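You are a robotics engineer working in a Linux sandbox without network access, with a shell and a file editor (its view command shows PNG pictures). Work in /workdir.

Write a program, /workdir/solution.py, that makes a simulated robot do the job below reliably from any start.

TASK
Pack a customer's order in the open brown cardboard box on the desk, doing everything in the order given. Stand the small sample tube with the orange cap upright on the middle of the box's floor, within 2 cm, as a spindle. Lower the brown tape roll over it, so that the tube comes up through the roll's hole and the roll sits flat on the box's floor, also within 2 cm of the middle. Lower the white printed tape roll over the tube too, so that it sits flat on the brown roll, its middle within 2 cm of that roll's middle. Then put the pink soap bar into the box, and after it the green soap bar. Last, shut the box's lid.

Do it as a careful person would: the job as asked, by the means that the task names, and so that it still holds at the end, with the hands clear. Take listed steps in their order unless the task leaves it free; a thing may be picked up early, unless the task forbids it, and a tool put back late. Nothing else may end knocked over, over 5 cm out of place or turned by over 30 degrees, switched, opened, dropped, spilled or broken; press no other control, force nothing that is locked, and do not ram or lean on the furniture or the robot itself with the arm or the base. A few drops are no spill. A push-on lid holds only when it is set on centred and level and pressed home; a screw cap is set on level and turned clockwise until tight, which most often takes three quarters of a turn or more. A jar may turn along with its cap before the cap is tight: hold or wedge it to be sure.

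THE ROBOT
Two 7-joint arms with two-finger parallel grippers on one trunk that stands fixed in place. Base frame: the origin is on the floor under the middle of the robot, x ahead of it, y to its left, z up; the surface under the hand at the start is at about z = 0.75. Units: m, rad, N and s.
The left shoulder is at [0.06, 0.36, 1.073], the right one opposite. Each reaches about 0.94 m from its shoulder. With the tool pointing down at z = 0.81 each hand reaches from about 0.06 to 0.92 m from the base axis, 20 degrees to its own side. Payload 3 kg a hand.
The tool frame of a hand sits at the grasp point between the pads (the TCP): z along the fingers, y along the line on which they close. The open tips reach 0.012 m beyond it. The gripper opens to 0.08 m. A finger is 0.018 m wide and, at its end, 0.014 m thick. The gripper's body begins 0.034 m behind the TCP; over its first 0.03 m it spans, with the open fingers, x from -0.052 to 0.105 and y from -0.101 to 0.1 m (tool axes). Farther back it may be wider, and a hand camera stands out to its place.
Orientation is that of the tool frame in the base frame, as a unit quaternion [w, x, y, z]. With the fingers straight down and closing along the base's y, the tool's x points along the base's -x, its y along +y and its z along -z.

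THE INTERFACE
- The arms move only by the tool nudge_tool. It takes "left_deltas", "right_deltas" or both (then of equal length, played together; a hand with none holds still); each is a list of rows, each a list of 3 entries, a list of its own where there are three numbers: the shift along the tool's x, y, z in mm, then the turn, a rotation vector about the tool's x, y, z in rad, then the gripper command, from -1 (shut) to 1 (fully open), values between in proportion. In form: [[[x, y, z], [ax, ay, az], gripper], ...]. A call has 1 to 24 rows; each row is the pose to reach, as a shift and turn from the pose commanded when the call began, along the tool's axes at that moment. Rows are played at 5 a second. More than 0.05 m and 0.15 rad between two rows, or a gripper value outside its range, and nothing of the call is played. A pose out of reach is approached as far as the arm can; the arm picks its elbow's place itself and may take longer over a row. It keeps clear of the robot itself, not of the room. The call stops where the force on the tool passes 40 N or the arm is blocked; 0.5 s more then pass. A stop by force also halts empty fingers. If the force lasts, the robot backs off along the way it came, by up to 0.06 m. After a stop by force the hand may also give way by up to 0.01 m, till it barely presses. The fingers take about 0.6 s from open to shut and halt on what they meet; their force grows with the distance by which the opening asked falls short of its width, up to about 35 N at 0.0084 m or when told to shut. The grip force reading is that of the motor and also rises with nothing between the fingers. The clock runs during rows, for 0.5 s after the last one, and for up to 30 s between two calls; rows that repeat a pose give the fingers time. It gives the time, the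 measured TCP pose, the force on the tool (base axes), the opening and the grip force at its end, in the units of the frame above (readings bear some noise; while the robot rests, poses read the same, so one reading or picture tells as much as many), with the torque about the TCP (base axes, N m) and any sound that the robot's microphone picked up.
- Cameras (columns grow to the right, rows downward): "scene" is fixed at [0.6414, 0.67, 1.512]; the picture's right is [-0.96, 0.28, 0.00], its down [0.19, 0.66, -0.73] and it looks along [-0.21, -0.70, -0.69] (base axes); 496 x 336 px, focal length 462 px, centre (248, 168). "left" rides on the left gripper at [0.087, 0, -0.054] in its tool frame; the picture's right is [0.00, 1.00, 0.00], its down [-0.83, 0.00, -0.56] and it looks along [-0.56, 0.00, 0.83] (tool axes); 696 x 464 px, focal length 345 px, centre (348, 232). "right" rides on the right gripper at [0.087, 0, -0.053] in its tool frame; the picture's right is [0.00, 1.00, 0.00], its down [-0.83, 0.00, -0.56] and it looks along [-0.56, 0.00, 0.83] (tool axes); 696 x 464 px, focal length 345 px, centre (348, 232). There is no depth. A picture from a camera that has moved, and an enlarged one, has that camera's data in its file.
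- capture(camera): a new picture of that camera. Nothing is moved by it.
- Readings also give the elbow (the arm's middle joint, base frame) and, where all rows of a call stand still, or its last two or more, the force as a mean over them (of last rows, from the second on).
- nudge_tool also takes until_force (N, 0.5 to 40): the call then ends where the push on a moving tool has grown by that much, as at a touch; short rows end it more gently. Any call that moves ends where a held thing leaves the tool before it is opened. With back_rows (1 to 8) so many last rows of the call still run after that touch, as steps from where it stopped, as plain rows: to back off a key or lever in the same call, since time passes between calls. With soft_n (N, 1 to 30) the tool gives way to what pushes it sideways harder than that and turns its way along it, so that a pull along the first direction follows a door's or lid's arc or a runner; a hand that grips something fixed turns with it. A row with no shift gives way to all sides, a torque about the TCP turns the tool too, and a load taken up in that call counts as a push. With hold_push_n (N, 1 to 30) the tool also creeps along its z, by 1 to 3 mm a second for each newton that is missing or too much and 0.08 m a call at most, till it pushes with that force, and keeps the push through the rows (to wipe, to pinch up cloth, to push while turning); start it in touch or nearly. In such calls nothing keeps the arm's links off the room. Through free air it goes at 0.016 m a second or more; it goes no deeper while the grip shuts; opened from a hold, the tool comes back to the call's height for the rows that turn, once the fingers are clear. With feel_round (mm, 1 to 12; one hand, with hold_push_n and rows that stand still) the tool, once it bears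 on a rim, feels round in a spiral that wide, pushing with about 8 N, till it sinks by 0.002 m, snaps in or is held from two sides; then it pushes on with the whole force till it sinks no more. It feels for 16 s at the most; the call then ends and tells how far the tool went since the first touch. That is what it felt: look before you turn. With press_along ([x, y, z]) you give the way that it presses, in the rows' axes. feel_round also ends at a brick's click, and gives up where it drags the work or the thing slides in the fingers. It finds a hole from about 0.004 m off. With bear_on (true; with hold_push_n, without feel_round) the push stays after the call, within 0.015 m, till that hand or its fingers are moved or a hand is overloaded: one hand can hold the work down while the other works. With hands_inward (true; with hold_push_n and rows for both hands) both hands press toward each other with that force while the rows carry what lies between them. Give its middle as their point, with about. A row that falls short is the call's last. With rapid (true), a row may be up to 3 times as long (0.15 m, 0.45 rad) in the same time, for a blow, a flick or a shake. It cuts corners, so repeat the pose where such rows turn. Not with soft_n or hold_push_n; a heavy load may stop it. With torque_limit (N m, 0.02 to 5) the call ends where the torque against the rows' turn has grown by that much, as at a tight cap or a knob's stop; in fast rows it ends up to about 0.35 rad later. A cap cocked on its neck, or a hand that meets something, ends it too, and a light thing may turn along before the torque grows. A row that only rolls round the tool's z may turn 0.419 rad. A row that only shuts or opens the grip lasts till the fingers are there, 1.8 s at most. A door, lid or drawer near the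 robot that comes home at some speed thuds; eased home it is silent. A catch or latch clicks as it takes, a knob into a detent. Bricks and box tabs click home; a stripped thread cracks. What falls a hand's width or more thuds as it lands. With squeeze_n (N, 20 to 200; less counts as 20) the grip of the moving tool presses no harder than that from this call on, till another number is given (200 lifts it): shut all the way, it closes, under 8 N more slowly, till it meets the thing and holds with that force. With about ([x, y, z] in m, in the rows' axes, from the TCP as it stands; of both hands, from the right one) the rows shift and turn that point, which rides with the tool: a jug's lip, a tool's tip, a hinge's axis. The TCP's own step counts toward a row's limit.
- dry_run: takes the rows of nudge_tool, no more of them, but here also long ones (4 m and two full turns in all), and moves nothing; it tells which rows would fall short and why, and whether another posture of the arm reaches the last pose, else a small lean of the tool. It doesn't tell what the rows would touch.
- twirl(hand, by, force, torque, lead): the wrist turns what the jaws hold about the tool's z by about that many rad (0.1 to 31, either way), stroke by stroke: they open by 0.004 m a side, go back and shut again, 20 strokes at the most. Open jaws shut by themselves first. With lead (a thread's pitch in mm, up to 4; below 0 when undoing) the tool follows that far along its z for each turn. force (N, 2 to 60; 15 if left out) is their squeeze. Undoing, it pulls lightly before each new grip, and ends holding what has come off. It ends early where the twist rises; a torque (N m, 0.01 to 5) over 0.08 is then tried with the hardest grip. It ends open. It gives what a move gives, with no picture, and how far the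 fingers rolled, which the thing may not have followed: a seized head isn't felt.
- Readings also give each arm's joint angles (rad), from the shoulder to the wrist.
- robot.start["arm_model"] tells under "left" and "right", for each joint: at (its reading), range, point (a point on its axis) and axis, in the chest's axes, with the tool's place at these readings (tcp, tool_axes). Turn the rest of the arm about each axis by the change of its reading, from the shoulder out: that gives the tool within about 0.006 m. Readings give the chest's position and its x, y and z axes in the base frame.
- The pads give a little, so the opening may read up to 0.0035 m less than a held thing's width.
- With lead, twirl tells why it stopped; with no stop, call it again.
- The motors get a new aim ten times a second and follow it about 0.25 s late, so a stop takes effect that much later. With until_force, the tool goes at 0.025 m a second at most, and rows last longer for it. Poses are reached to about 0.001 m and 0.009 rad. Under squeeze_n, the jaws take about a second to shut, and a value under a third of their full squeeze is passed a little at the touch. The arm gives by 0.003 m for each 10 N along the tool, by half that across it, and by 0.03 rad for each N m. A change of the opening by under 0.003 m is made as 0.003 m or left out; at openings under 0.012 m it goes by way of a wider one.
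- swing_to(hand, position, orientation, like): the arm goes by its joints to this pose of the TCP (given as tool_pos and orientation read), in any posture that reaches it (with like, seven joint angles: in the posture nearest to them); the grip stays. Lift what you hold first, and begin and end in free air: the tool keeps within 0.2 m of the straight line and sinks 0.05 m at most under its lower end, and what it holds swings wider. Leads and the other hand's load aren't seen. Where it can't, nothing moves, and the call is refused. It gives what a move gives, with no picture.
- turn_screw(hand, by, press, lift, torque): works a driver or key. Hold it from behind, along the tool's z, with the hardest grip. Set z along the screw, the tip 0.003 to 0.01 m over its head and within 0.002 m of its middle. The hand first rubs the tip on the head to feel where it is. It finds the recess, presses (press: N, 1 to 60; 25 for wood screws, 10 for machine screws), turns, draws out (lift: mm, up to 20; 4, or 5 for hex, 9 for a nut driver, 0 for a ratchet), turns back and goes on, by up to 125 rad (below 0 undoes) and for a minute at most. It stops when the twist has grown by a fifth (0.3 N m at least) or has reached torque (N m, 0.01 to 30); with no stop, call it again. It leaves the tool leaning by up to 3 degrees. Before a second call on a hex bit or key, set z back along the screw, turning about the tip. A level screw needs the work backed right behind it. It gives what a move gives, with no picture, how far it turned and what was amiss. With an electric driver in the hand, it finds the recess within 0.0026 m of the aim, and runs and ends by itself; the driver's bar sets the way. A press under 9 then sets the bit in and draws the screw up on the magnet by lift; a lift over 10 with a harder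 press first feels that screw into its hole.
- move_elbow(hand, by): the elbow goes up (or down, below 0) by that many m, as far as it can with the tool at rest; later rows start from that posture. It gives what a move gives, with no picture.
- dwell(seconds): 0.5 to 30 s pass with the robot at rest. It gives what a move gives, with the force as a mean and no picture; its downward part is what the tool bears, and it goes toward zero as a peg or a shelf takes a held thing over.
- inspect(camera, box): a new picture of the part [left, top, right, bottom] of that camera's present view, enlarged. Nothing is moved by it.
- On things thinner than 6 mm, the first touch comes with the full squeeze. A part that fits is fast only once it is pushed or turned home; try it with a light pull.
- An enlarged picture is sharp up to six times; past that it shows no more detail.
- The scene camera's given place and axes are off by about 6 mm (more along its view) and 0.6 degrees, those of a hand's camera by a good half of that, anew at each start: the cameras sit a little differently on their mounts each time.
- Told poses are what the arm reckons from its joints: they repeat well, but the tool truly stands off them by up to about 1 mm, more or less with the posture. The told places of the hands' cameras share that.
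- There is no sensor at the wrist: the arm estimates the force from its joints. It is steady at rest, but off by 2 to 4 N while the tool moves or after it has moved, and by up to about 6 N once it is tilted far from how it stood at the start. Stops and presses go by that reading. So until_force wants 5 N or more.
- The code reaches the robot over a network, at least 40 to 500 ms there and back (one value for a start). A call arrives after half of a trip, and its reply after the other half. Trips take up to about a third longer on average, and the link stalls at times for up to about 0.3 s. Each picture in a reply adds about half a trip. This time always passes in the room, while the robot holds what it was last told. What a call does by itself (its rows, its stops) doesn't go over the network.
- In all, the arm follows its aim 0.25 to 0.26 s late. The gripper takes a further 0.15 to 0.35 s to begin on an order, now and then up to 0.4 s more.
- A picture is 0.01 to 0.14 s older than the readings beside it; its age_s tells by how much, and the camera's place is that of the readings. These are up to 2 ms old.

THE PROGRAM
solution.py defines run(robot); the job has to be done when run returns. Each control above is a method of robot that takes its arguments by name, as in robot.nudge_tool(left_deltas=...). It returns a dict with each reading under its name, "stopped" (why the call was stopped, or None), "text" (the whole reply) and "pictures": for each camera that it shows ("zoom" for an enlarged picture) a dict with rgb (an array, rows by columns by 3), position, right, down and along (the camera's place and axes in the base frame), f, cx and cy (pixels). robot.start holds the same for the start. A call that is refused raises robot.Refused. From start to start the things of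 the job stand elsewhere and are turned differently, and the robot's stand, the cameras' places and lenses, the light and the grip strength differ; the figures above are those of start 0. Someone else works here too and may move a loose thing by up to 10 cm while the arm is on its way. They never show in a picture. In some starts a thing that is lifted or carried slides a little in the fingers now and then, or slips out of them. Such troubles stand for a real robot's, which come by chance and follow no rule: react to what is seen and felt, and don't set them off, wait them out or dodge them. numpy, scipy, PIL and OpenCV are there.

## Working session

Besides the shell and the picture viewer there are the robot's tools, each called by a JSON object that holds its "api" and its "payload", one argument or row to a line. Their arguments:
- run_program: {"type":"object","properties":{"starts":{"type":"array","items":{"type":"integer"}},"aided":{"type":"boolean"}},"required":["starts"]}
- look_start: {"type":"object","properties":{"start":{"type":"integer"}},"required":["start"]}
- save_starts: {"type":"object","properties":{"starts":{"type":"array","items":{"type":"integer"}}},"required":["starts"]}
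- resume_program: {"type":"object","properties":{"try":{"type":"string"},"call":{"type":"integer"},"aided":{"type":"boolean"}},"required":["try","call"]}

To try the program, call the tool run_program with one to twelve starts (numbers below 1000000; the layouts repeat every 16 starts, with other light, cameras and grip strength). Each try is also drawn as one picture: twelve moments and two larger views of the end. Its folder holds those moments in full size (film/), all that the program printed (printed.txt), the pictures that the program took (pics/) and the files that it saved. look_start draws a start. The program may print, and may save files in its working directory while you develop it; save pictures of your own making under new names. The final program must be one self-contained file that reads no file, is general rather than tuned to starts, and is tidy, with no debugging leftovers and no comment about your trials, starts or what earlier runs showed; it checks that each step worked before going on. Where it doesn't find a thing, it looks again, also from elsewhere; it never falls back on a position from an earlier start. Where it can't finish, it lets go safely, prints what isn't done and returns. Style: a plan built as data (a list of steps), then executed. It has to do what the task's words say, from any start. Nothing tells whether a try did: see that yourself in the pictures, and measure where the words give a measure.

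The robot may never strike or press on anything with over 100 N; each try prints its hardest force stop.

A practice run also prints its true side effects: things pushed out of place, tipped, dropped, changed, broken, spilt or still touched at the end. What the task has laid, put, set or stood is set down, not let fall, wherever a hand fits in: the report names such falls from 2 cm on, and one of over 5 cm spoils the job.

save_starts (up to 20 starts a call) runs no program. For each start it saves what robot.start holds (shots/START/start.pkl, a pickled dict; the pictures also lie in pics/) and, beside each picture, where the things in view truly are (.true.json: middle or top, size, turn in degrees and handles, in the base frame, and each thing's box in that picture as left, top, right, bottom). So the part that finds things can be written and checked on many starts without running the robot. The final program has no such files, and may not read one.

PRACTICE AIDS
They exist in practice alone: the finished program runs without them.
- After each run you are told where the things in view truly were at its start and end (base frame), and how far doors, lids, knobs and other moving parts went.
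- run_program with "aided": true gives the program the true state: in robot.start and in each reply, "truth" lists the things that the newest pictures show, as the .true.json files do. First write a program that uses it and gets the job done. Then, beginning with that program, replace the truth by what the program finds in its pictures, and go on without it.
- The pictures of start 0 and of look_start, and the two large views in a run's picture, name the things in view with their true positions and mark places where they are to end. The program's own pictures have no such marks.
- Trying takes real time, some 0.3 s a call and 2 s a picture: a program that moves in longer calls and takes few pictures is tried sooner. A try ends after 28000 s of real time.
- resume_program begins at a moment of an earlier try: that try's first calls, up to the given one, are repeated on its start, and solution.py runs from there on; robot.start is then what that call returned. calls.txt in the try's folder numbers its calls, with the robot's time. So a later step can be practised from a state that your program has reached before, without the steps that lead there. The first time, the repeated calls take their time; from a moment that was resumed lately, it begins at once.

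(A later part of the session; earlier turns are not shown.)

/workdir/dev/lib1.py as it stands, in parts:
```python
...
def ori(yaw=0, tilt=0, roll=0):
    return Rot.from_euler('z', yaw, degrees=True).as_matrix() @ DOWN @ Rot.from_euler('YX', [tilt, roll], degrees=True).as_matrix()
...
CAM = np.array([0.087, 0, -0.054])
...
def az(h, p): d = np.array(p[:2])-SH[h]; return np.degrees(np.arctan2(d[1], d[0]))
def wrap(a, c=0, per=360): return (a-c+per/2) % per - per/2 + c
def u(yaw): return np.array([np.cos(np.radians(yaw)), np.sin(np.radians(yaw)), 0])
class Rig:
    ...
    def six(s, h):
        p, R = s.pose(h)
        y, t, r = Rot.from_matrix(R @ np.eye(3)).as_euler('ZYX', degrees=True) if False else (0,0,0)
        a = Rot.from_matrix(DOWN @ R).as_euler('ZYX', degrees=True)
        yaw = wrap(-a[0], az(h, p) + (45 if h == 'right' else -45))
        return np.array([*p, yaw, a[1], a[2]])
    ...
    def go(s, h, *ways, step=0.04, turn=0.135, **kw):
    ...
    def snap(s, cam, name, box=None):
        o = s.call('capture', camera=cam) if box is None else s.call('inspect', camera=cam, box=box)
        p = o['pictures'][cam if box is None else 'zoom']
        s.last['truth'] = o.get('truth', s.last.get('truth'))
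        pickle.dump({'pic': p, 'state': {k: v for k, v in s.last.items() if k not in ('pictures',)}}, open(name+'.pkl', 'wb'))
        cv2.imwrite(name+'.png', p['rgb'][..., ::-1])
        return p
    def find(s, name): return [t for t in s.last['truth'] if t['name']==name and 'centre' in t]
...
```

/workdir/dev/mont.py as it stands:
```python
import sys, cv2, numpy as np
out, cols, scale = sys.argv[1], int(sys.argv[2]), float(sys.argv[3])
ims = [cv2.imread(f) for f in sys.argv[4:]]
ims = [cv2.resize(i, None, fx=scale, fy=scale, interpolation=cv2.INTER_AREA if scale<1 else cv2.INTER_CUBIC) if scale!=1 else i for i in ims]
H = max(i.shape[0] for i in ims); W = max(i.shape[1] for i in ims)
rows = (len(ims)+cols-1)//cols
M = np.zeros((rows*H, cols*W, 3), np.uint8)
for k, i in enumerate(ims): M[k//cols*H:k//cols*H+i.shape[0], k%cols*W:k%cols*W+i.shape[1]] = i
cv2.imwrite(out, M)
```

```bash
cd /workdir; d=$(ls -d runs/* | tail -1); cut -c1-230 $d/printed.txt | sed 's/  */ /g' | sed 's/err.*F/F/' | head -60; cd $d; python3 ../../dev/mont.py ../../pics/m.png 4 0.5 b4.png b5.png b6.png c90.png c60.png c25.png cend.png b8.png
```

```text
r go [ 0.35 -0.46 0.97 60. -40. 0. ] F [0.2, -0.7, -3.1] w 0.0801 q [ 0.4 -1.4 -1.4 2.9 -0.8 1. -1.1] t 6.3
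l jaws 0 -> 0.0 24.9 F [0.5, 1.0, -0.6] t 7.8
l go [ 0.33 -0.05 1.1 0. 0. 0. ] F [1.6, 1.5, -0.4] w 0.0 q [ 0.4 -0.2 0.5 2.2 0.1 1.1 0.9] t 10.8
l go [ 0.35 0.1 1.12 -90. 0. 0. ] F [0.6, 1.1, 0.1] w 0.0 q [ 0.6 -0.5 0.1 2.5 0.1 1.2 -0.9] t 13.9
l go [ 0.095 -0.105 1.1 -178. 0. 0. ] F [0.8, 2.5, 0.5] w 0.0 q [ 1.1 -0.3 0.3 2.3 0.1 1.1 -1.7] t 16.9
l go [ 0.095 -0.105 1.006 -178. 0. 0. ] F [-0.1, 1.3, 0.8] w 0.0 q [ 1.1 -0.2 0.4 2.4 0.1 0.9 -1.7] t 21.5
 TRUTH toner box lid {'centre': [0.157, -0.102, 0.94], 'now': 120.0}
l go [ 0.132 -0.103 1.02 -178. 0. 0. ] F [-1.1, 2.6, 0.1] w 0.0 q [ 1.1 -0.2 0.3 2.4 0.1 0.9 -1.7] t 22.6
 TRUTH toner box lid {'centre': [0.171, -0.102, 0.947], 'now': 110.5}
 TRUTH toner box {'centre': [0.289, -0.098, 0.806], 'yaw': 92.0, 'tilt': 0}
l go [ 0.161 -0.102 1.028 -178. 0. 0. ] F [-1.1, 3.2, 1.3] w 0.0 q [ 1.1 -0.2 0.3 2.4 0.1 0.9 -1.8] t 23.8
 TRUTH toner box lid {'centre': [0.186, -0.101, 0.951], 'now': 100.5}
 TRUTH toner box {'centre': [0.289, -0.098, 0.806], 'yaw': 92.0, 'tilt': 0}
l go [ 0.19 -0.101 1.031 -178. 0. 0. ] F [-1.1, 1.2, -0.1] w 0.0 q [ 1. -0.2 0.3 2.4 0. 0.9 -1.8] t 24.9
 TRUTH toner box lid {'centre': [0.201, -0.101, 0.953], 'now': 90.3}
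 TRUTH toner box {'centre': [0.289, -0.098, 0.806], 'yaw': 92.0, 'tilt': 0}
l go [ 0.219 -0.1 1.028 -178. 0. 0. ] F [-0.8, 1.6, 0.1] w 0.0 q [ 1. -0.1 0.2 2.3 0. 0.9 -1.9] t 26.0
 TRUTH toner box lid {'centre': [0.218, -0.1, 0.952], 'now': 79.4}
 TRUTH toner box {'centre': [0.289, -0.098, 0.806], 'yaw': 92.0, 'tilt': 0}
l go [ 0.272 -0.099 1.008 -178. 0. 0. ] F [0.6, 0.1, 0.3] w 0.0 q [ 1. -0.1 0.2 2.3 0. 0.9 -2. ] t 27.5
 TRUTH toner box lid {'centre': [0.249, -0.099, 0.941], 'now': 58.7}
 TRUTH toner box {'centre': [0.289, -0.098, 0.806], 'yaw': 92.0, 'tilt': 0}
l go [ 0.313 -0.097 0.973 -178. 0. 0. ] F [-1.1, 1.3, 2.0] w 0.0 q [ 0.9 0.1 0.2 2.3 -0. 0.8 -2. ] t 29.1
 TRUTH toner box lid {'centre': [0.273, -0.098, 0.92], 'now': 37.7}
 TRUTH toner box {'centre': [0.289, -0.098, 0.806], 'yaw': 92.0, 'tilt': 0}
l go [ 0.282 -0.098 1.019 -178. 0. 0. ] F [-0.9, 1.0, -0.5] w 0.0 q [ 0.9 -0.1 0.2 2.3 0. 0.9 -2. ] t 30.2
 TRUTH toner box lid {'centre': [0.273, -0.098, 0.92], 'now': 37.7}
l go [ 0.337 -0.096 0.943 -178. 0. 0. ] F [-0.4, 1.5, 0.7] w 0.0 q [ 0.9 0.1 0.1 2.3 -0. 0.7 -2.1] t 32.3
 TRUTH toner box lid {'centre': [0.285, -0.098, 0.901], 'now': 23.8}
 TRUTH toner box {'centre': [0.289, -0.098, 0.806], 'yaw': 92.0, 'tilt': 0}
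l go [ 0.351 -0.096 0.911 -178. 0. 0. ] F [0.2, 0.7, 1.0] w 0.0 q [ 0.9 0.2 0.1 2.3 -0. 0.7 -2.1] t 33.7
 TRUTH toner box lid {'centre': [0.291, -0.097, 0.882], 'now': 11.1}
 TRUTH toner box {'centre': [0.289, -0.098, 0.806], 'yaw': 92.0, 'tilt': 0}
l go [ 0.356 -0.096 0.892 -178. 0. 0. ] F [-0.6, 1.1, 1.7] w 0.0 q [ 0.9 0.3 0.1 2.2 -0.1 0.6 -2.1] t 34.8
 TRUTH toner box lid {'centre': [0.293, -0.097, 0.872], 'now': 4.6}
 TRUTH toner box {'centre': [0.289, -0.098, 0.806], 'yaw': 92.0, 'tilt': 0}
l go [ 0.358 -0.096 0.868 -178. 0. 0. ] F [-0.1, 2.9, 2.1] w 0.0 q [ 0.9 0.3 0.1 2.2 -0. 0.6 -2.1] stopped in row 7 (left hand): the force on the tool changed by as muc
 ['heard: thud']
 TRUTH toner box lid {'centre': [0.294, -0.098, 0.865], 'now': -0.0}
l go [ 0.358 -0.096 0.963 -178. 0. 0. ] F [-0.2, 2.3, -1.4] w 0.0 q [ 0.9 0.1 0.1 2.2 -0. 0.8 -2.1] t 38.2
 TRUTH toner box lid {'centre': [0.294, -0.098, 0.865], 'now': -0.0}
 TRUTH toner box {'centre': [0.289, -0.098, 0.806], 'yaw': 92.0, 'tilt': 0}
```

View /workdir/pics/m.png

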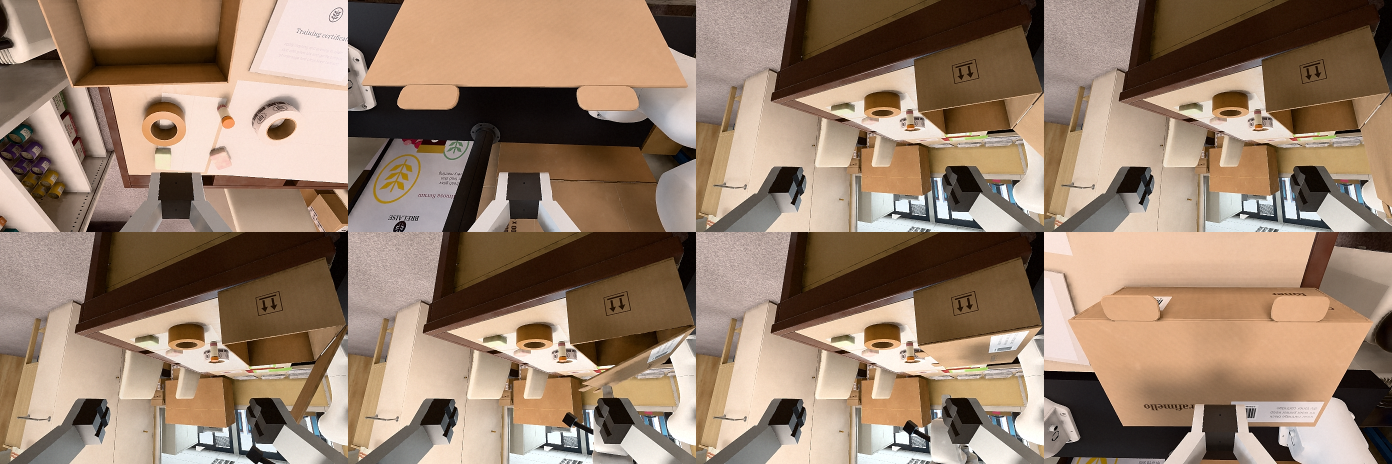

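```bash
cd /workdir; cat > dev/t3.py <<'EOF'
def run(robot):
    g = Rig(robot)
    import builtins
    def cam(h, c, yaw, tilt):
        p = np.array(c) - ori(yaw, tilt) @ CAM
        g.go(h, [*p, yaw, tilt], [*p, yaw, tilt], step=0.048, turn=0.145)
    def hover(h, p, yaw, tilt, name):
        w = g.six(h)
        g.go(h, [*w[:2], max(w[2], 0.92), *w[3:5]], [*p[:2], 0.92, yaw, tilt], [*p, yaw, tilt], [*p, yaw, tilt], step=0.048, turn=0.145); g.snap(h, name)
    g.go('left', [0.45, 0.42, 1.15, 0, 0], step=0.048)
    h = 'right'
    cam(h, [0.33, -0.08, 1.17], 110, 25); g.snap(h, 'd_box_r2')
    cam(h, [0.33, -0.08, 1.17], 0, 30); g.snap(h, 'd_box_r1')
    cam(h, [0.56, 0.0, 1.10], 0, 25); g.snap(h, 'd_over_r')
    soaps = sorted(g.find('unstamped soap bar'), key=lambda t: -t['centre'][1])
    c = np.array(soaps[1]['centre']); yaw = wrap(soaps[1]['yaw'], az(h, c)+60, 180); G = c+u(yaw)*0.026
    hover(h, [G[0], G[1], 0.85], yaw, 0, 'd_green')
    c = g.find('emulsion sample tube')[0]['centre']; hover(h, [c[0], c[1], 0.895], 0, 15, 'd_tube')
    c = g.find('brown tape roll')[0]['centre']; hover(h, [c[0], c[1], 0.88], 0, 15, 'd_brown')
    w = g.six(h); g.go(h, [*w[:2], 1.0, *w[3:5]], [0.45, -0.40, 1.15, 0, 0], step=0.048)
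    h = 'left'
    cam(h, [0.33, -0.08, 1.17], -110, 25); g.snap(h, 'd_box_l2')
    cam(h, [0.33, -0.08, 1.17], 0, 30); g.snap(h, 'd_box_l1')
    cam(h, [0.56, 0.17, 1.12], 0, 25); g.snap(h, 'd_over_l')
    c = g.find('printed tape roll')[0]['centre']; hover(h, [c[0], c[1], 0.88], 0, 15, 'd_white')
    c = np.array(soaps[0]['centre']); yaw = wrap(soaps[0]['yaw'], az(h, c)-60, 180); G = c+u(yaw)*0.026
    hover(h, [G[0], G[1], 0.85], yaw, 0, 'd_pink')
EOF
(cat dev/lib1.py; echo "import builtins
def print(*a, **k):
    s = ' '.join(map(str, a))
    if 'stopped' in s or 'short' in s or 'reach' in s: builtins.print(s[:200])"; cat dev/t3.py) > solution.py
```

```text
(no output)
```

{"api": "run_program", "payload": {
  "starts": [18,19,20,21,23,25,29,31],
  "aided": true
}}

```text
start 18: the program ran to its end; ended at 42 s after 24 calls; force stops 0; side effects: none; picture: runs/007_start18/film.png
truly, at the start (base frame, m): emulsion sample tube middle [0.457, 0.075, 0.788], turned 124.0 degrees; toner box top [0.288, -0.098, 0.754], turned 92.0 degrees; brown tape roll middle [0.629, -0.08, 0.774], turned 2.0 degrees; printed tape roll middle [0.496, 0.195, 0.774], turned 176.0 degrees; unstamped soap bar middle [0.729, 0.145, 0.762], turned 2.0 degrees; toner box middle [0.288, -0.098, 0.806], turned 92.0 degrees; unstamped soap bar middle [0.745, -0.089, 0.762], turned 112.0 degrees; toner box lid middle [0.157, -0.102, 0.94], turned to 120.0 degrees (shut 0.0, open 130.0)
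truly, at the end (base frame, m): emulsion sample tube middle [0.457, 0.075, 0.788], turned 124.0 degrees; toner box top [0.288, -0.098, 0.754], turned 92.0 degrees; brown tape roll middle [0.629, -0.08, 0.774], turned 2.0 degrees; printed tape roll middle [0.496, 0.195, 0.774], turned 176.0 degrees; unstamped soap bar middle [0.729, 0.145, 0.762], turned 2.0 degrees; toner box middle [0.288, -0.098, 0.806], turned 92.0 degrees; unstamped soap bar middle [0.745, -0.089, 0.762], turned 112.0 degrees; toner box lid middle [0.157, -0.102, 0.94], turned to 120.0 degrees (shut 0.0, open 130.0); wrapping paper offcut middle [0.6, -0.012, 0.75], its own corners [[0.741, -0.111, 0.75], [0.757, 0.059, 0.75], [0.459, 0.087, 0.75], [0.443, -0.082, 0.75]], 100% lying open; large white wrapping sheet middle [0.622, 0.455, 0.75], its own corners [[0.766, 0.07, 0.75], [0.836, 0.806, 0.75], [0.478, 0.841, 0.751], [0.407, 0.104, 0.75]], 100% lying open
truly, parts that move: toner box lid turns from 0 (shut) to 130 (open) degrees: 120 at the start, 120 to 120 on the way, 120 at the end

start 19: the program ran to its end; ended at 40 s after 24 calls; force stops 0; side effects: none; picture: runs/007_start19/film.png
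truly, at the start (base frame, m): emulsion sample tube middle [0.623, 0.071, 0.788], turned -80.0 degrees; toner box top [0.313, -0.032, 0.754], turned 90.0 degrees; brown tape roll middle [0.508, -0.048, 0.774], turned 173.0 degrees; printed tape roll middle [0.516, 0.296, 0.774], turned -20.0 degrees; unstamped soap bar middle [0.722, 0.086, 0.762], turned 122.0 degrees; toner box middle [0.313, -0.032, 0.806], turned 90.0 degrees; unstamped soap bar middle [0.701, -0.094, 0.762], turned 179.0 degrees; toner box lid middle [0.182, -0.032, 0.94], turned to 120.0 degrees (shut 0.0, open 130.0)
truly, at the end (base frame, m): emulsion sample tube middle [0.623, 0.071, 0.788], turned -80.0 degrees; toner box top [0.313, -0.032, 0.754], turned 90.0 degrees; brown tape roll middle [0.508, -0.048, 0.774], turned 173.0 degrees; printed tape roll middle [0.516, 0.296, 0.774], turned -20.0 degrees; unstamped soap bar middle [0.722, 0.086, 0.762], turned 122.0 degrees; toner box middle [0.313, -0.032, 0.806], turned 90.0 degrees; unstamped soap bar middle [0.701, -0.094, 0.762], turned 179.0 degrees; toner box lid middle [0.182, -0.032, 0.94], turned to 120.0 degrees (shut 0.0, open 130.0); wrapping paper offcut middle [0.6, -0.012, 0.75], its own corners [[0.741, -0.111, 0.75], [0.757, 0.059, 0.75], [0.459, 0.087, 0.75], [0.443, -0.082, 0.75]], 100% lying open; top desk pedestal drawer middle [0.63, -0.005, 0.483], slid to 0.0 (shut 0.0, open 0.425); large white wrapping sheet middle [0.622, 0.455, 0.75], its own corners [[0.766, 0.07, 0.75], [0.836, 0.806, 0.75], [0.478, 0.841, 0.751], [0.407, 0.104, 0.75]], 100% lying open
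truly, parts that move: toner box lid turns from 0 (shut) to 130 (open) degrees: 120 at the start, 120 to 120 on the way, 120 at the end; top desk pedestal drawer slides from 0 (shut) to 425 (open) mm: 0 at the start, 0 to 0 on the way, 0 at the end

start 20: the program ran to its end; ended at 46 s after 24 calls; force stops 0; side effects: none; picture: runs/007_start20/film.png
truly, at the start (base frame, m): emulsion sample tube middle [0.559, 0.042, 0.788], turned 135.0 degrees; brown tape roll middle [0.535, -0.092, 0.774], turned 73.0 degrees; printed tape roll middle [0.533, 0.176, 0.774], turned -78.0 degrees; unstamped soap bar middle [0.731, 0.146, 0.762], turned 168.0 degrees; toner box middle [0.349, -0.142, 0.806], turned 93.0 degrees; unstamped soap bar middle [0.712, -0.11, 0.762], turned 73.0 degrees; toner box lid middle [0.218, -0.148, 0.94], turned to 120.0 degrees (shut 0.0, open 130.0)
truly, at the end (base frame, m): emulsion sample tube middle [0.559, 0.042, 0.788], turned 135.0 degrees; brown tape roll middle [0.535, -0.092, 0.774], turned 73.0 degrees; unstamped soap bar middle [0.731, 0.146, 0.762], turned 168.0 degrees; toner box middle [0.349, -0.142, 0.806], turned 93.0 degrees; unstamped soap bar middle [0.712, -0.11, 0.762], turned 73.0 degrees; toner box lid middle [0.218, -0.148, 0.94], turned to 120.0 degrees (shut 0.0, open 130.0); wrapping paper offcut middle [0.6, -0.012, 0.75], its own corners [[0.741, -0.111, 0.75], [0.757, 0.059, 0.75], [0.459, 0.087, 0.75], [0.443, -0.082, 0.75]], 100% lying open; large white wrapping sheet middle [0.622, 0.455, 0.75], its own corners [[0.766, 0.07, 0.75], [0.836, 0.806, 0.75], [0.478, 0.841, 0.751], [0.407, 0.104, 0.75]], 100% lying open
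truly, parts that move: toner box lid turns from 0 (shut) to 130 (open) degrees: 120 at the start, 120 to 120 on the way, 120 at the end

start 21: the program ran to its end; ended at 40 s after 24 calls; force stops 0; side effects: none; picture: runs/007_start21/film.png
truly, at the start (base frame, m): emulsion sample tube middle [0.469, -0.087, 0.788], turned -175.0 degrees; brown tape roll middle [0.58, -0.032, 0.774], turned 125.0 degrees; printed tape roll middle [0.51, 0.329, 0.774], turned -153.0 degrees; unstamped soap bar middle [0.726, 0.083, 0.762], turned 121.0 degrees; toner box middle [0.336, -0.139, 0.806], turned 93.0 degrees; unstamped soap bar middle [0.733, -0.032, 0.762], turned 46.0 degrees; toner box lid middle [0.205, -0.146, 0.94], turned to 120.0 degrees (shut 0.0, open 130.0)
truly, at the end (base frame, m): emulsion sample tube middle [0.469, -0.087, 0.788], turned -175.0 degrees; brown tape roll middle [0.58, -0.032, 0.774], turned 125.0 degrees; unstamped soap bar middle [0.726, 0.083, 0.762], turned 121.0 degrees; toner box middle [0.336, -0.139, 0.806], turned 93.0 degrees; unstamped soap bar middle [0.733, -0.032, 0.762], turned 46.0 degrees; toner box lid middle [0.205, -0.146, 0.94], turned to 120.0 degrees (shut 0.0, open 130.0); wrapping paper offcut middle [0.6, -0.012, 0.75], its own corners [[0.741, -0.111, 0.75], [0.757, 0.058, 0.75], [0.459, 0.087, 0.75], [0.443, -0.082, 0.75]], 100% lying open; top desk pedestal drawer middle [0.63, -0.005, 0.483], slid to 0.0 (shut 0.0, open 0.425); large white wrapping sheet middle [0.622, 0.455, 0.75], its own corners [[0.766, 0.069, 0.75], [0.837, 0.806, 0.75], [0.478, 0.841, 0.751], [0.407, 0.104, 0.75]], 100% lying open
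truly, parts that move: toner box lid turns from 0 (shut) to 130 (open) degrees: 120 at the start, 120 to 120 on the way, 120 at the end; top desk pedestal drawer slides from 0 (shut) to 425 (open) mm: 0 at the start, 0 to 0 on the way, 0 at the end

start 23: the program ran to its end; ended at 40 s after 24 calls; force stops 0; side effects: none; picture: runs/007_start23/film.png
truly, at the start (base frame, m): emulsion sample tube middle [0.575, 0.075, 0.788], turned -162.0 degrees; brown tape roll middle [0.57, -0.034, 0.774], turned 15.0 degrees; printed tape roll middle [0.526, 0.305, 0.774], turned -89.0 degrees; unstamped soap bar middle [0.713, 0.086, 0.762], turned 110.0 degrees; toner box middle [0.317, -0.053, 0.806], turned 88.0 degrees; unstamped soap bar middle [0.741, -0.047, 0.762], turned 59.0 degrees; toner box lid middle [0.186, -0.049, 0.94], turned to 120.0 degrees (shut 0.0, open 130.0); wrapping paper offcut middle [0.6, -0.012, 0.75], its own corners [[0.741, -0.111, 0.75], [0.757, 0.058, 0.75], [0.459, 0.087, 0.75], [0.443, -0.082, 0.75]], 100% lying open
truly, at the end (base frame, m): emulsion sample tube middle [0.575, 0.075, 0.788], turned -162.0 degrees; brown tape roll middle [0.57, -0.034, 0.774], turned 15.0 degrees; printed tape roll middle [0.526, 0.305, 0.774], turned -89.0 degrees; unstamped soap bar middle [0.713, 0.086, 0.762], turned 110.0 degrees; toner box middle [0.317, -0.053, 0.806], turned 88.0 degrees; unstamped soap bar middle [0.741, -0.047, 0.762], turned 59.0 degrees; toner box lid middle [0.186, -0.049, 0.94], turned to 120.0 degrees (shut 0.0, open 130.0); wrapping paper offcut middle [0.6, -0.012, 0.75], its own corners [[0.741, -0.111, 0.75], [0.757, 0.058, 0.75], [0.459, 0.087, 0.75], [0.443, -0.082, 0.75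]], 100% lying open; large white wrapping sheet middle [0.622, 0.455, 0.75], its own corners [[0.766, 0.069, 0.75], [0.837, 0.806, 0.75], [0.478, 0.841, 0.751], [0.407, 0.104, 0.75]], 100% lying open
truly, parts that move: toner box lid turns from 0 (shut) to 130 (open) degrees: 120 at the start, 120 to 120 on the way, 120 at the end

start 25: the program ran to its end; ended at 51 s after 24 calls; force stops 0; side effects: none; picture: runs/007_start25/film.png
truly, at the start (base frame, m): emulsion sample tube middle [0.454, -0.057, 0.788], turned 136.0 degrees; brown tape roll middle [0.572, -0.04, 0.774], turned 7.0 degrees; printed tape roll middle [0.548, 0.325, 0.774], turned -7.0 degrees; unstamped soap bar middle [0.546, 0.145, 0.762], turned 160.0 degrees; toner box middle [0.311, -0.102, 0.806], turned 87.0 degrees; unstamped soap bar middle [0.729, -0.089, 0.762], turned 126.0 degrees; toner box lid middle [0.18, -0.095, 0.94], turned to 120.0 degrees (shut 0.0, open 130.0)
truly, at the end (base frame, m): emulsion sample tube middle [0.454, -0.057, 0.788], turned 136.0 degrees; brown tape roll middle [0.572, -0.04, 0.774], turned 7.0 degrees; printed tape roll middle [0.548, 0.325, 0.774], turned -7.0 degrees; unstamped soap bar middle [0.546, 0.145, 0.762], turned 160.0 degrees; toner box middle [0.281, -0.104, 0.806], turned 87.0 degrees; unstamped soap bar middle [0.729, -0.089, 0.762], turned 126.0 degrees; toner box lid middle [0.15, -0.096, 0.94], turned to 120.0 degrees (shut 0.0, open 130.0); wrapping paper offcut middle [0.6, -0.012, 0.75], its own corners [[0.741, -0.111, 0.75], [0.757, 0.059, 0.75], [0.459, 0.087, 0.75], [0.443, -0.082, 0.75]], 100% lying open; certificate holder middle [0.318, 0.26, 0.752], turned 82.0 degrees;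 large white wrapping sheet middle [0.622, 0.455, 0.75], its own corners [[0.766, 0.07, 0.75], [0.836, 0.806, 0.75], [0.478, 0.841, 0.751], [0.407, 0.104, 0.75]], 100% lying open
truly, parts that move: toner box lid turns from 0 (shut) to 130 (open) degrees: 120 at the start, 120 to 120 on the way, 120 at the end

start 29: the program ran to its end; ended at 44 s after 26 calls; force stops 0; side effects: none; picture: runs/007_start29/film.png
truly, at the start (base frame, m): emulsion sample tube middle [0.564, -0.073, 0.788], turned -74.0 degrees; toner box top [0.288, -0.098, 0.754], turned 92.0 degrees; brown tape roll middle [0.462, -0.064, 0.774], turned -11.0 degrees; printed tape roll middle [0.513, 0.242, 0.774], turned -27.0 degrees; unstamped soap bar middle [0.733, 0.144, 0.762], turned 179.0 degrees; toner box middle [0.288, -0.098, 0.806], turned 92.0 degrees; unstamped soap bar middle [0.684, -0.032, 0.762], turned -28.0 degrees; toner box lid middle [0.157, -0.102, 0.94], turned to 120.0 degrees (shut 0.0, open 130.0)
truly, at the end (base frame, m): emulsion sample tube middle [0.564, -0.073, 0.788], turned -74.0 degrees; toner box top [0.288, -0.098, 0.754], turned 92.0 degrees; brown tape roll middle [0.462, -0.064, 0.774], turned -11.0 degrees; printed tape roll middle [0.513, 0.242, 0.774], turned -27.0 degrees; unstamped soap bar middle [0.733, 0.144, 0.762], turned 179.0 degrees; toner box middle [0.288, -0.098, 0.806], turned 92.0 degrees; unstamped soap bar middle [0.684, -0.032, 0.762], turned -28.0 degrees; toner box lid middle [0.157, -0.102, 0.94], turned to 120.0 degrees (shut 0.0, open 130.0); wrapping paper offcut middle [0.6, -0.012, 0.75], its own corners [[0.741, -0.111, 0.75], [0.757, 0.058, 0.75], [0.459, 0.087, 0.75], [0.443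, -0.082, 0.75]], 100% lying open; large white wrapping sheet middle [0.622, 0.455, 0.75], its own corners [[0.766, 0.069, 0.75], [0.837, 0.806, 0.75], [0.478, 0.84, 0.751], [0.407, 0.104, 0.75]], 100% lying open; top desk pedestal drawer middle [0.63, -0.005, 0.483], slid to 0.0 (shut 0.0, open 0.425)
truly, parts that move: toner box lid turns from 0 (shut) to 130 (open) degrees: 120 at the start, 120 to 120 on the way, 120 at the end; top desk pedestal drawer slides from 0 (shut) to 425 (open) mm: 0 at the start, 0 to 0 on the way, 0 at the end

start 31: the program ran to its end; ended at 49 s after 24 calls; force stops 0; side effects: none; picture: runs/007_start31/film.png
truly, at the start (base frame, m): emulsion sample tube middle [0.641, -0.068, 0.788], turned 138.0 degrees; toner box top [0.288, -0.098, 0.754], turned 92.0 degrees; brown tape roll middle [0.474, -0.08, 0.774], turned -47.0 degrees; printed tape roll middle [0.528, 0.37, 0.774], turned 97.0 degrees; unstamped soap bar middle [0.536, 0.193, 0.762], turned -141.0 degrees; toner box middle [0.288, -0.098, 0.806], turned 92.0 degrees; unstamped soap bar middle [0.715, -0.032, 0.762], turned 96.0 degrees; toner box lid middle [0.157, -0.102, 0.94], turned to 120.0 degrees (shut 0.0, open 130.0)
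truly, at the end (base frame, m): emulsion sample tube middle [0.641, -0.068, 0.788], turned 138.0 degrees; toner box top [0.288, -0.098, 0.754], turned 92.0 degrees; brown tape roll middle [0.474, -0.08, 0.774], turned -47.0 degrees; printed tape roll middle [0.528, 0.37, 0.774], turned 97.0 degrees; unstamped soap bar middle [0.536, 0.193, 0.762], turned -141.0 degrees; toner box middle [0.288, -0.098, 0.806], turned 92.0 degrees; unstamped soap bar middle [0.715, -0.032, 0.762], turned 96.0 degrees; toner box lid middle [0.157, -0.102, 0.94], turned to 120.0 degrees (shut 0.0, open 130.0); wrapping paper offcut middle [0.6, -0.012, 0.75], its own corners [[0.741, -0.111, 0.75], [0.757, 0.059, 0.75], [0.459, 0.087, 0.75], [0.443, -0.082, 0.75]], 100% lying open; certificate holder middle [0.318, 0.26, 0.752], turned 82.0 degrees; large white wrapping sheet middle [0.622, 0.455, 0.75], its own corners [[0.766, 0.07, 0.75], [0.836, 0.806, 0.75], [0.478, 0.841, 0.751], [0.407, 0.104, 0.75]], 100% lying open
truly, parts that move: toner box lid turns from 0 (shut) to 130 (open) degrees: 120 at the start, 120 to 120 on the way, 120 at the end
```

```bash
cd /workdir; cat runs/007_*/printed.txt | head; python3 -c "
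import pickle
for n in 'box_r2 box_r1 over_r green tube brown box_l2 box_l1 over_l white pink'.split():
    d=pickle.load(open(f'runs/007_start25/d_{n}.pkl','rb')); s=d['state']
    print(n, s['t'], [t['centre'] for t in s['truth'] if t['name']=='toner box' and 'centre' in t], s['left_tool_pos'], s['right_tool_pos'])
"
python3 dev/mont.py pics/m.png 4 0.55 $(for s in 18 19 20 21 23 25 29 31; do echo runs/007_start$s/d_over_r.png runs/007_start$s/d_over_l.png; done)
```

```text
box_r2 5.6 [[0.311, -0.102, 0.806]] [0.4499, 0.4197, 1.1499] [0.311, -0.027, 1.0838]
box_r1 10.3 [[0.311, -0.102, 0.806]] [0.4501, 0.4194, 1.15] [0.3789, -0.0808, 1.0802]
over_r 13.4 [[0.311, -0.102, 0.806]] [0.45, 0.4196, 1.15] [0.6154, -0.0002, 1.0142]
green 19.0 [[0.311, -0.102, 0.806]] [0.45, 0.4194, 1.15] [0.7141, -0.0675, 0.8497]
tube 24.5 [[0.281, -0.104, 0.806]] [0.45, 0.4192, 1.1497] [0.4537, -0.0566, 0.8955]
brown 27.2 [[0.281, -0.104, 0.806]] [0.4502, 0.4196, 1.1496] [0.5726, -0.0404, 0.8799]
box_l2 35.8 [[0.281, -0.104, 0.806]] [0.31, -0.133, 1.0845] [0.4499, -0.3992, 1.1503]
box_l1 40.4 [[0.281, -0.104, 0.806]] [0.378, -0.0789, 1.0792] [0.4505, -0.3984, 1.1505]
over_l 44.0 [[0.281, -0.104, 0.806]] [0.6171, 0.1694, 1.0356] [0.4503, -0.3986, 1.1505]
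white 47.2 [[0.281, -0.104, 0.806]] [0.549, 0.3243, 0.8798] [0.4506, -0.3984, 1.1503]
pink 50.5 [[0.281, -0.104, 0.806]] [0.5711, 0.1361, 0.8496] [0.4508, -0.3989, 1.1503]
```

View /workdir/pics/m.png

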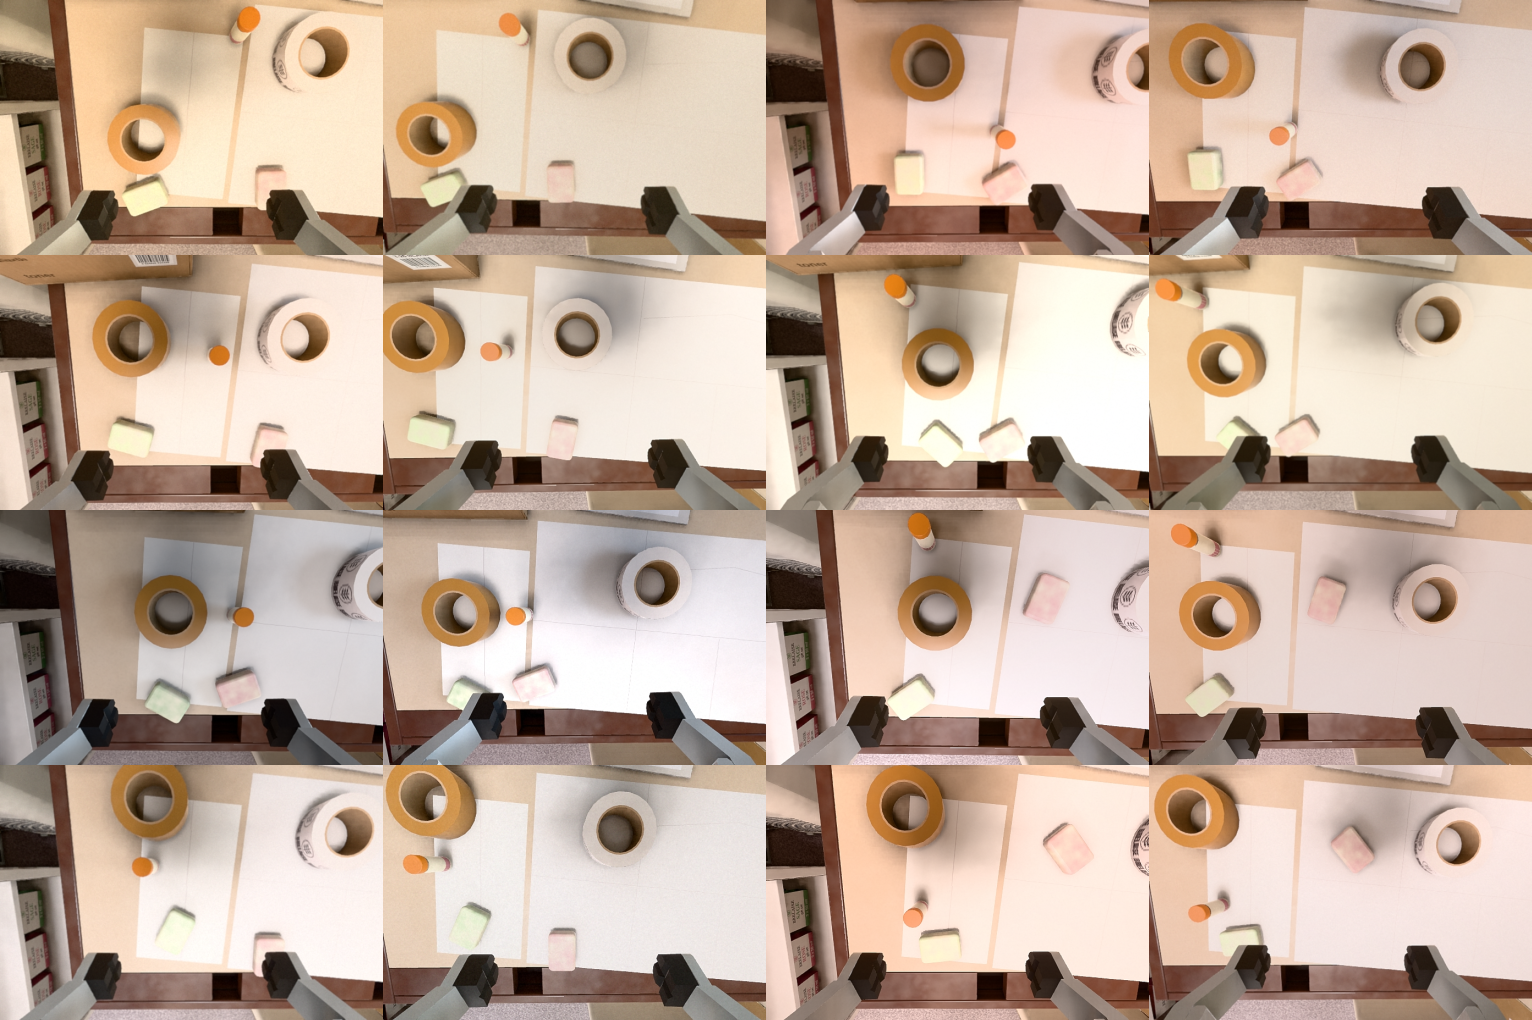

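```bash
cd /workdir; python3 dev/mont.py pics/m.png 5 0.44 $(for s in 18 21 23; do echo runs/007_start$s/d_box_r1.png runs/007_start$s/d_box_r2.png runs/007_start$s/d_box_l1.png runs/007_start$s/d_box_l2.png runs/007_start$s/d_tube.png runs/007_start$s/d_brown.png runs/007_start$s/d_white.png runs/007_start$s/d_pink.png runs/007_start$s/d_green.png runs/007_start$s/pics/000_scene.png; done)
```

```text
(no output)
```

View /workdir/pics/m.png

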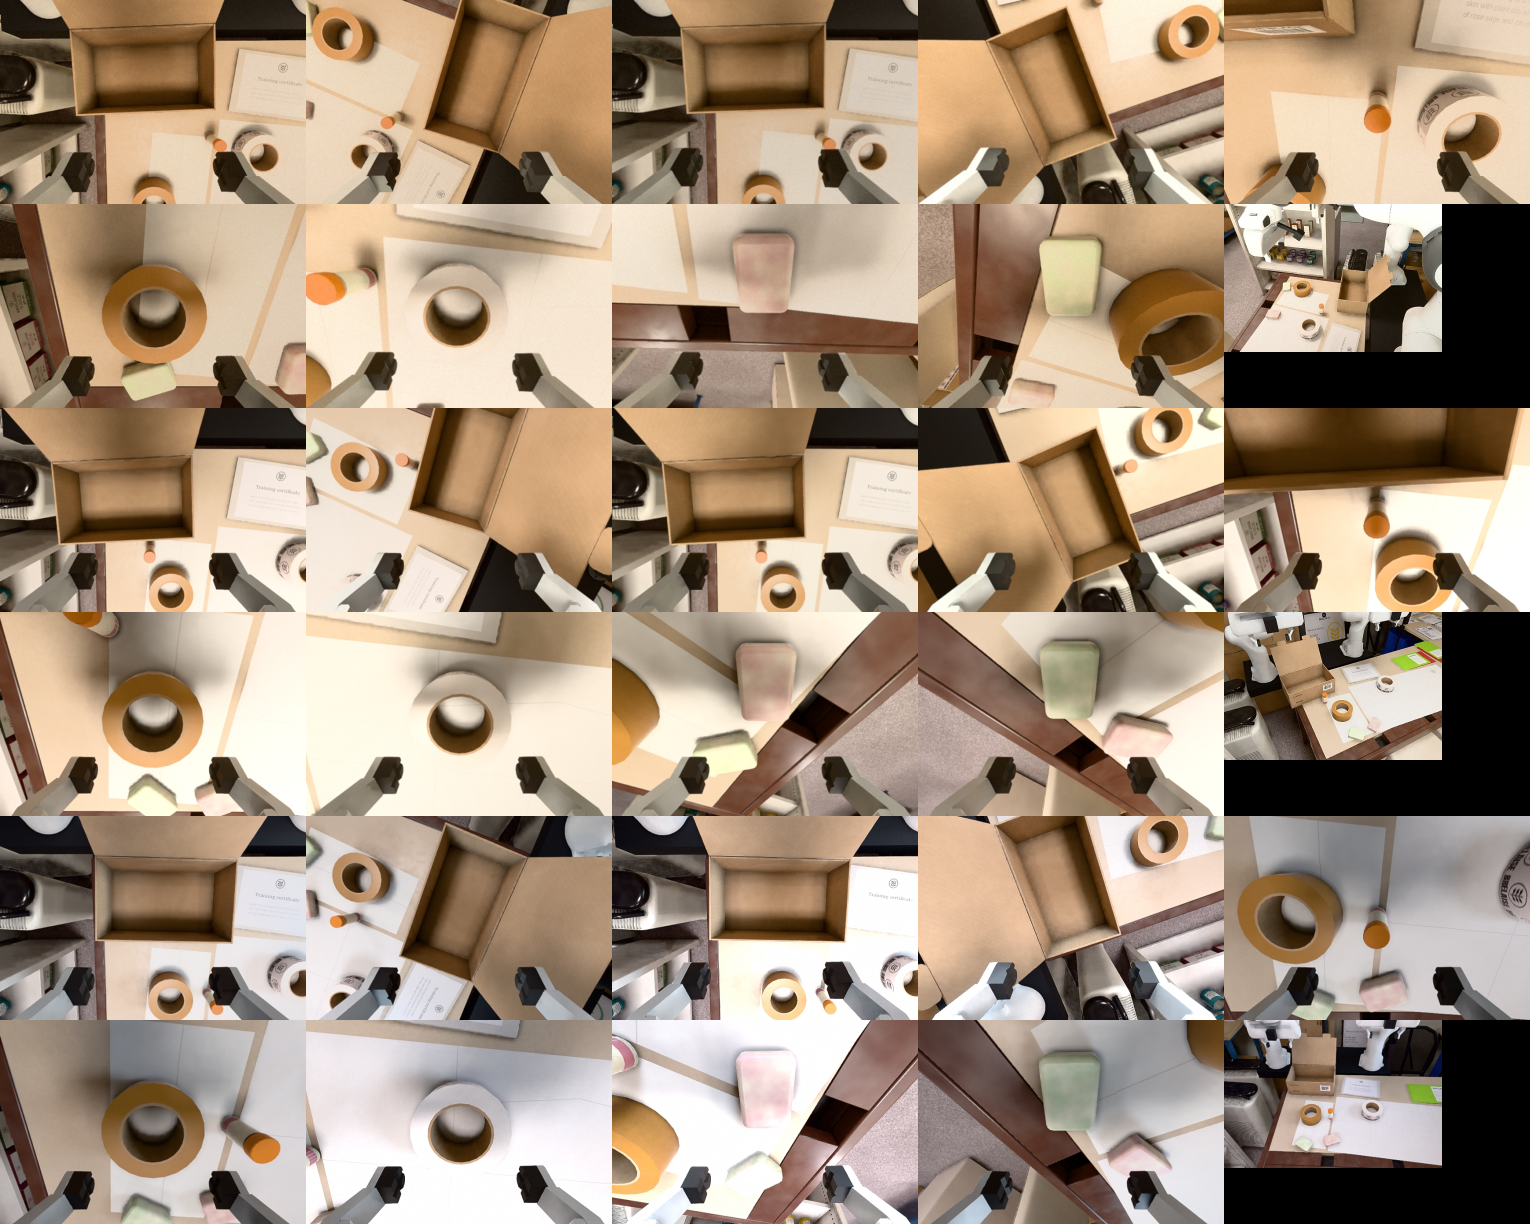

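```bash
cd /workdir; cat > dev/col.py <<'EOF'
import pickle, glob, numpy as np, cv2
np.set_printoptions(precision=2, suppress=True, linewidth=200)
def proj(p, P):
    d = (np.asarray(P)-p['position']) @ np.array([p['right'], p['down'], p['along']]).T
    return d[...,:2]/d[...,2:]*p['f'] + [p['cx'], p['cy']]
out = {}
for f in sorted(glob.glob('runs/007*/d_*.pkl')):
    d = pickle.load(open(f,'rb')); p = d['pic']; T = d['state']['truth']
    im = cv2.GaussianBlur(p['rgb'].astype(np.float32), (0,0), 2); L = np.log(im+10)
    U, V = L[...,0]-L[...,1], L[...,1]-L[...,2]
    lum = L.mean(2); br = lum > np.percentile(lum, 60)
    base = np.median((U-0.75*V)[br])
    soaps = sorted([t for t in T if 'soap' in t['name']], key=lambda t: -t['centre'][1])
    pts = {}
    for t in T:
        if 'centre' not in t: continue
        c = np.array(t['centre'])
        if 'tube' in t['name']: pts['cap'] = c+[0,0,0.037]
        if 'brown' in t['name']: pts['brown'] = c+[0,0.048,0.024]
        if 'printed' in t['name']: pts['white'] = c+[0,-0.048,0.024]
        if t['name']=='toner box': pts['box'] = c+[0,0,-0.052]
        if 'soap' in t['name']: pts['pink' if c[1]>0.03 else 'green'] = c+[0,0,0.012]
    pts['paper'] = np.array([0.65,0.3,0.75]); pts['desk'] = np.array([0.43,0.08,0.75]); pts['border'] = np.array([0.65,-0.19,0.75])
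    for k, P in pts.items():
        u, v = proj(p, P).astype(int)
        if 10<u<686 and 10<v<315: out.setdefault(k, []).append([U[v,u], V[v,u], U[v,u]-0.75*V[v,u]-base, U[v,u]+V[v,u], lum[v,u]])
for k, a in out.items():
    a = np.array(a); print(k, len(a)); print(np.percentile(a, [0,5,50,95,100], axis=0).T)
EOF
python3 dev/col.py | paste - - - - - - | sed 's/  */ /g'
python3 - <<'EOF'
import cv2, numpy as np
a=cv2.imread('/workdir/runs/007_start23/d_brown.png')[170:350,470:670]
b=cv2.imread('/workdir/runs/004_start0/a_soap_left_45.png')[130:450,200:480]
c=cv2.imread('/workdir/runs/004_start0/a_tube_held.png')[220:464,260:440]
d=cv2.imread('/workdir/runs/004_start0/a_soap_left_stand.png')[210:440,230:450]
r=[cv2.resize(i,None,fx=400/i.shape[0],fy=400/i.shape[0],interpolation=cv2.INTER_CUBIC)[:400] for i in (a,b,c,d)]
cv2.imwrite('/workdir/pics/m.png',np.hstack(r))
EOF
```

```text
box 32	[[ 0.2 0.22 0.26 0.36 0.39]	 [ 0.24 0.25 0.31 0.46 0.47]	 [-0.06 -0.04 -0. 0.05 0.1 ]	 [ 0.44 0.47 0.55 0.82 0.84]	 [ 4.55 4.73 5. 5.13 5.23]]
desk 50	[[ 0.07 0.1 0.15 0.22 0.57]	 [ 0.1 0.11 0.16 0.3 1.23]	 [-0.34 -0.02 0. 0.02 0.09]	 [ 0.2 0.21 0.3 0.51 1.8 ]	 [ 4.65 4.77 5.32 5.44 5.47]]
brown 40	[[ 0.1 0.19 0.32 0.41 0.46]	 [ 0.13 0.17 0.45 0.81 1.05]	 [-0.4 -0.27 -0.03 0.04 0.05]	 [ 0.26 0.36 0.76 1.2 1.49]	 [ 4.3 4.4 5.01 5.35 5.46]]
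border 28	[[ 0.09 0.1 0.15 0.21 0.23]	 [ 0.07 0.09 0.15 0.23 0.25]	 [-0.02 -0.01 0.01 0.03 0.05]	 [ 0.17 0.19 0.28 0.41 0.44]	 [ 5.11 5.18 5.37 5.46 5.48]]
cap 39	[[ 0.26 0.31 0.48 0.59 0.62]	 [ 0.18 0.24 0.66 1.49 1.57]	 [-0.6 -0.57 -0. 0.13 0.14]	 [ 0.5 0.55 1.15 2.06 2.13]	 [ 4.3 4.34 4.98 5.29 5.31]]
green 17	[[-0.05 -0.03 0.02 0.09 0.11]	 [ 0.09 0.1 0.16 0.23 0.26]	 [-0.15 -0.15 -0.12 -0.09 -0.08]	 [ 0.07 0.08 0.19 0.29 0.32]	 [ 5.01 5.02 5.42 5.53 5.54]]
white 26	[[-0. 0. 0.08 0.13 0.14]	 [-0.02 -0. 0.06 0.13 0.14]	 [-0.03 -0.01 0.01 0.03 0.04]	 [-0. 0.01 0.13 0.23 0.25]	 [ 5.18 5.25 5.44 5.56 5.58]]
paper 18	[[-0. 0.02 0.06 0.11 0.12]	 [-0.02 -0.01 0.03 0.09 0.12]	 [-0.01 -0.01 0. 0.01 0.02]	 [ 0. 0. 0.1 0.17 0.19]	 [ 5.37 5.41 5.5 5.57 5.58]]
pink 16	[[0.11 0.11 0.16 0.21 0.21]	 [0. 0.01 0.06 0.14 0.14]	 [0.04 0.04 0.08 0.12 0.12]	 [0.12 0.13 0.23 0.32 0.33]	 [4.99 5.03 5.29 5.48 5.5 ]]
```

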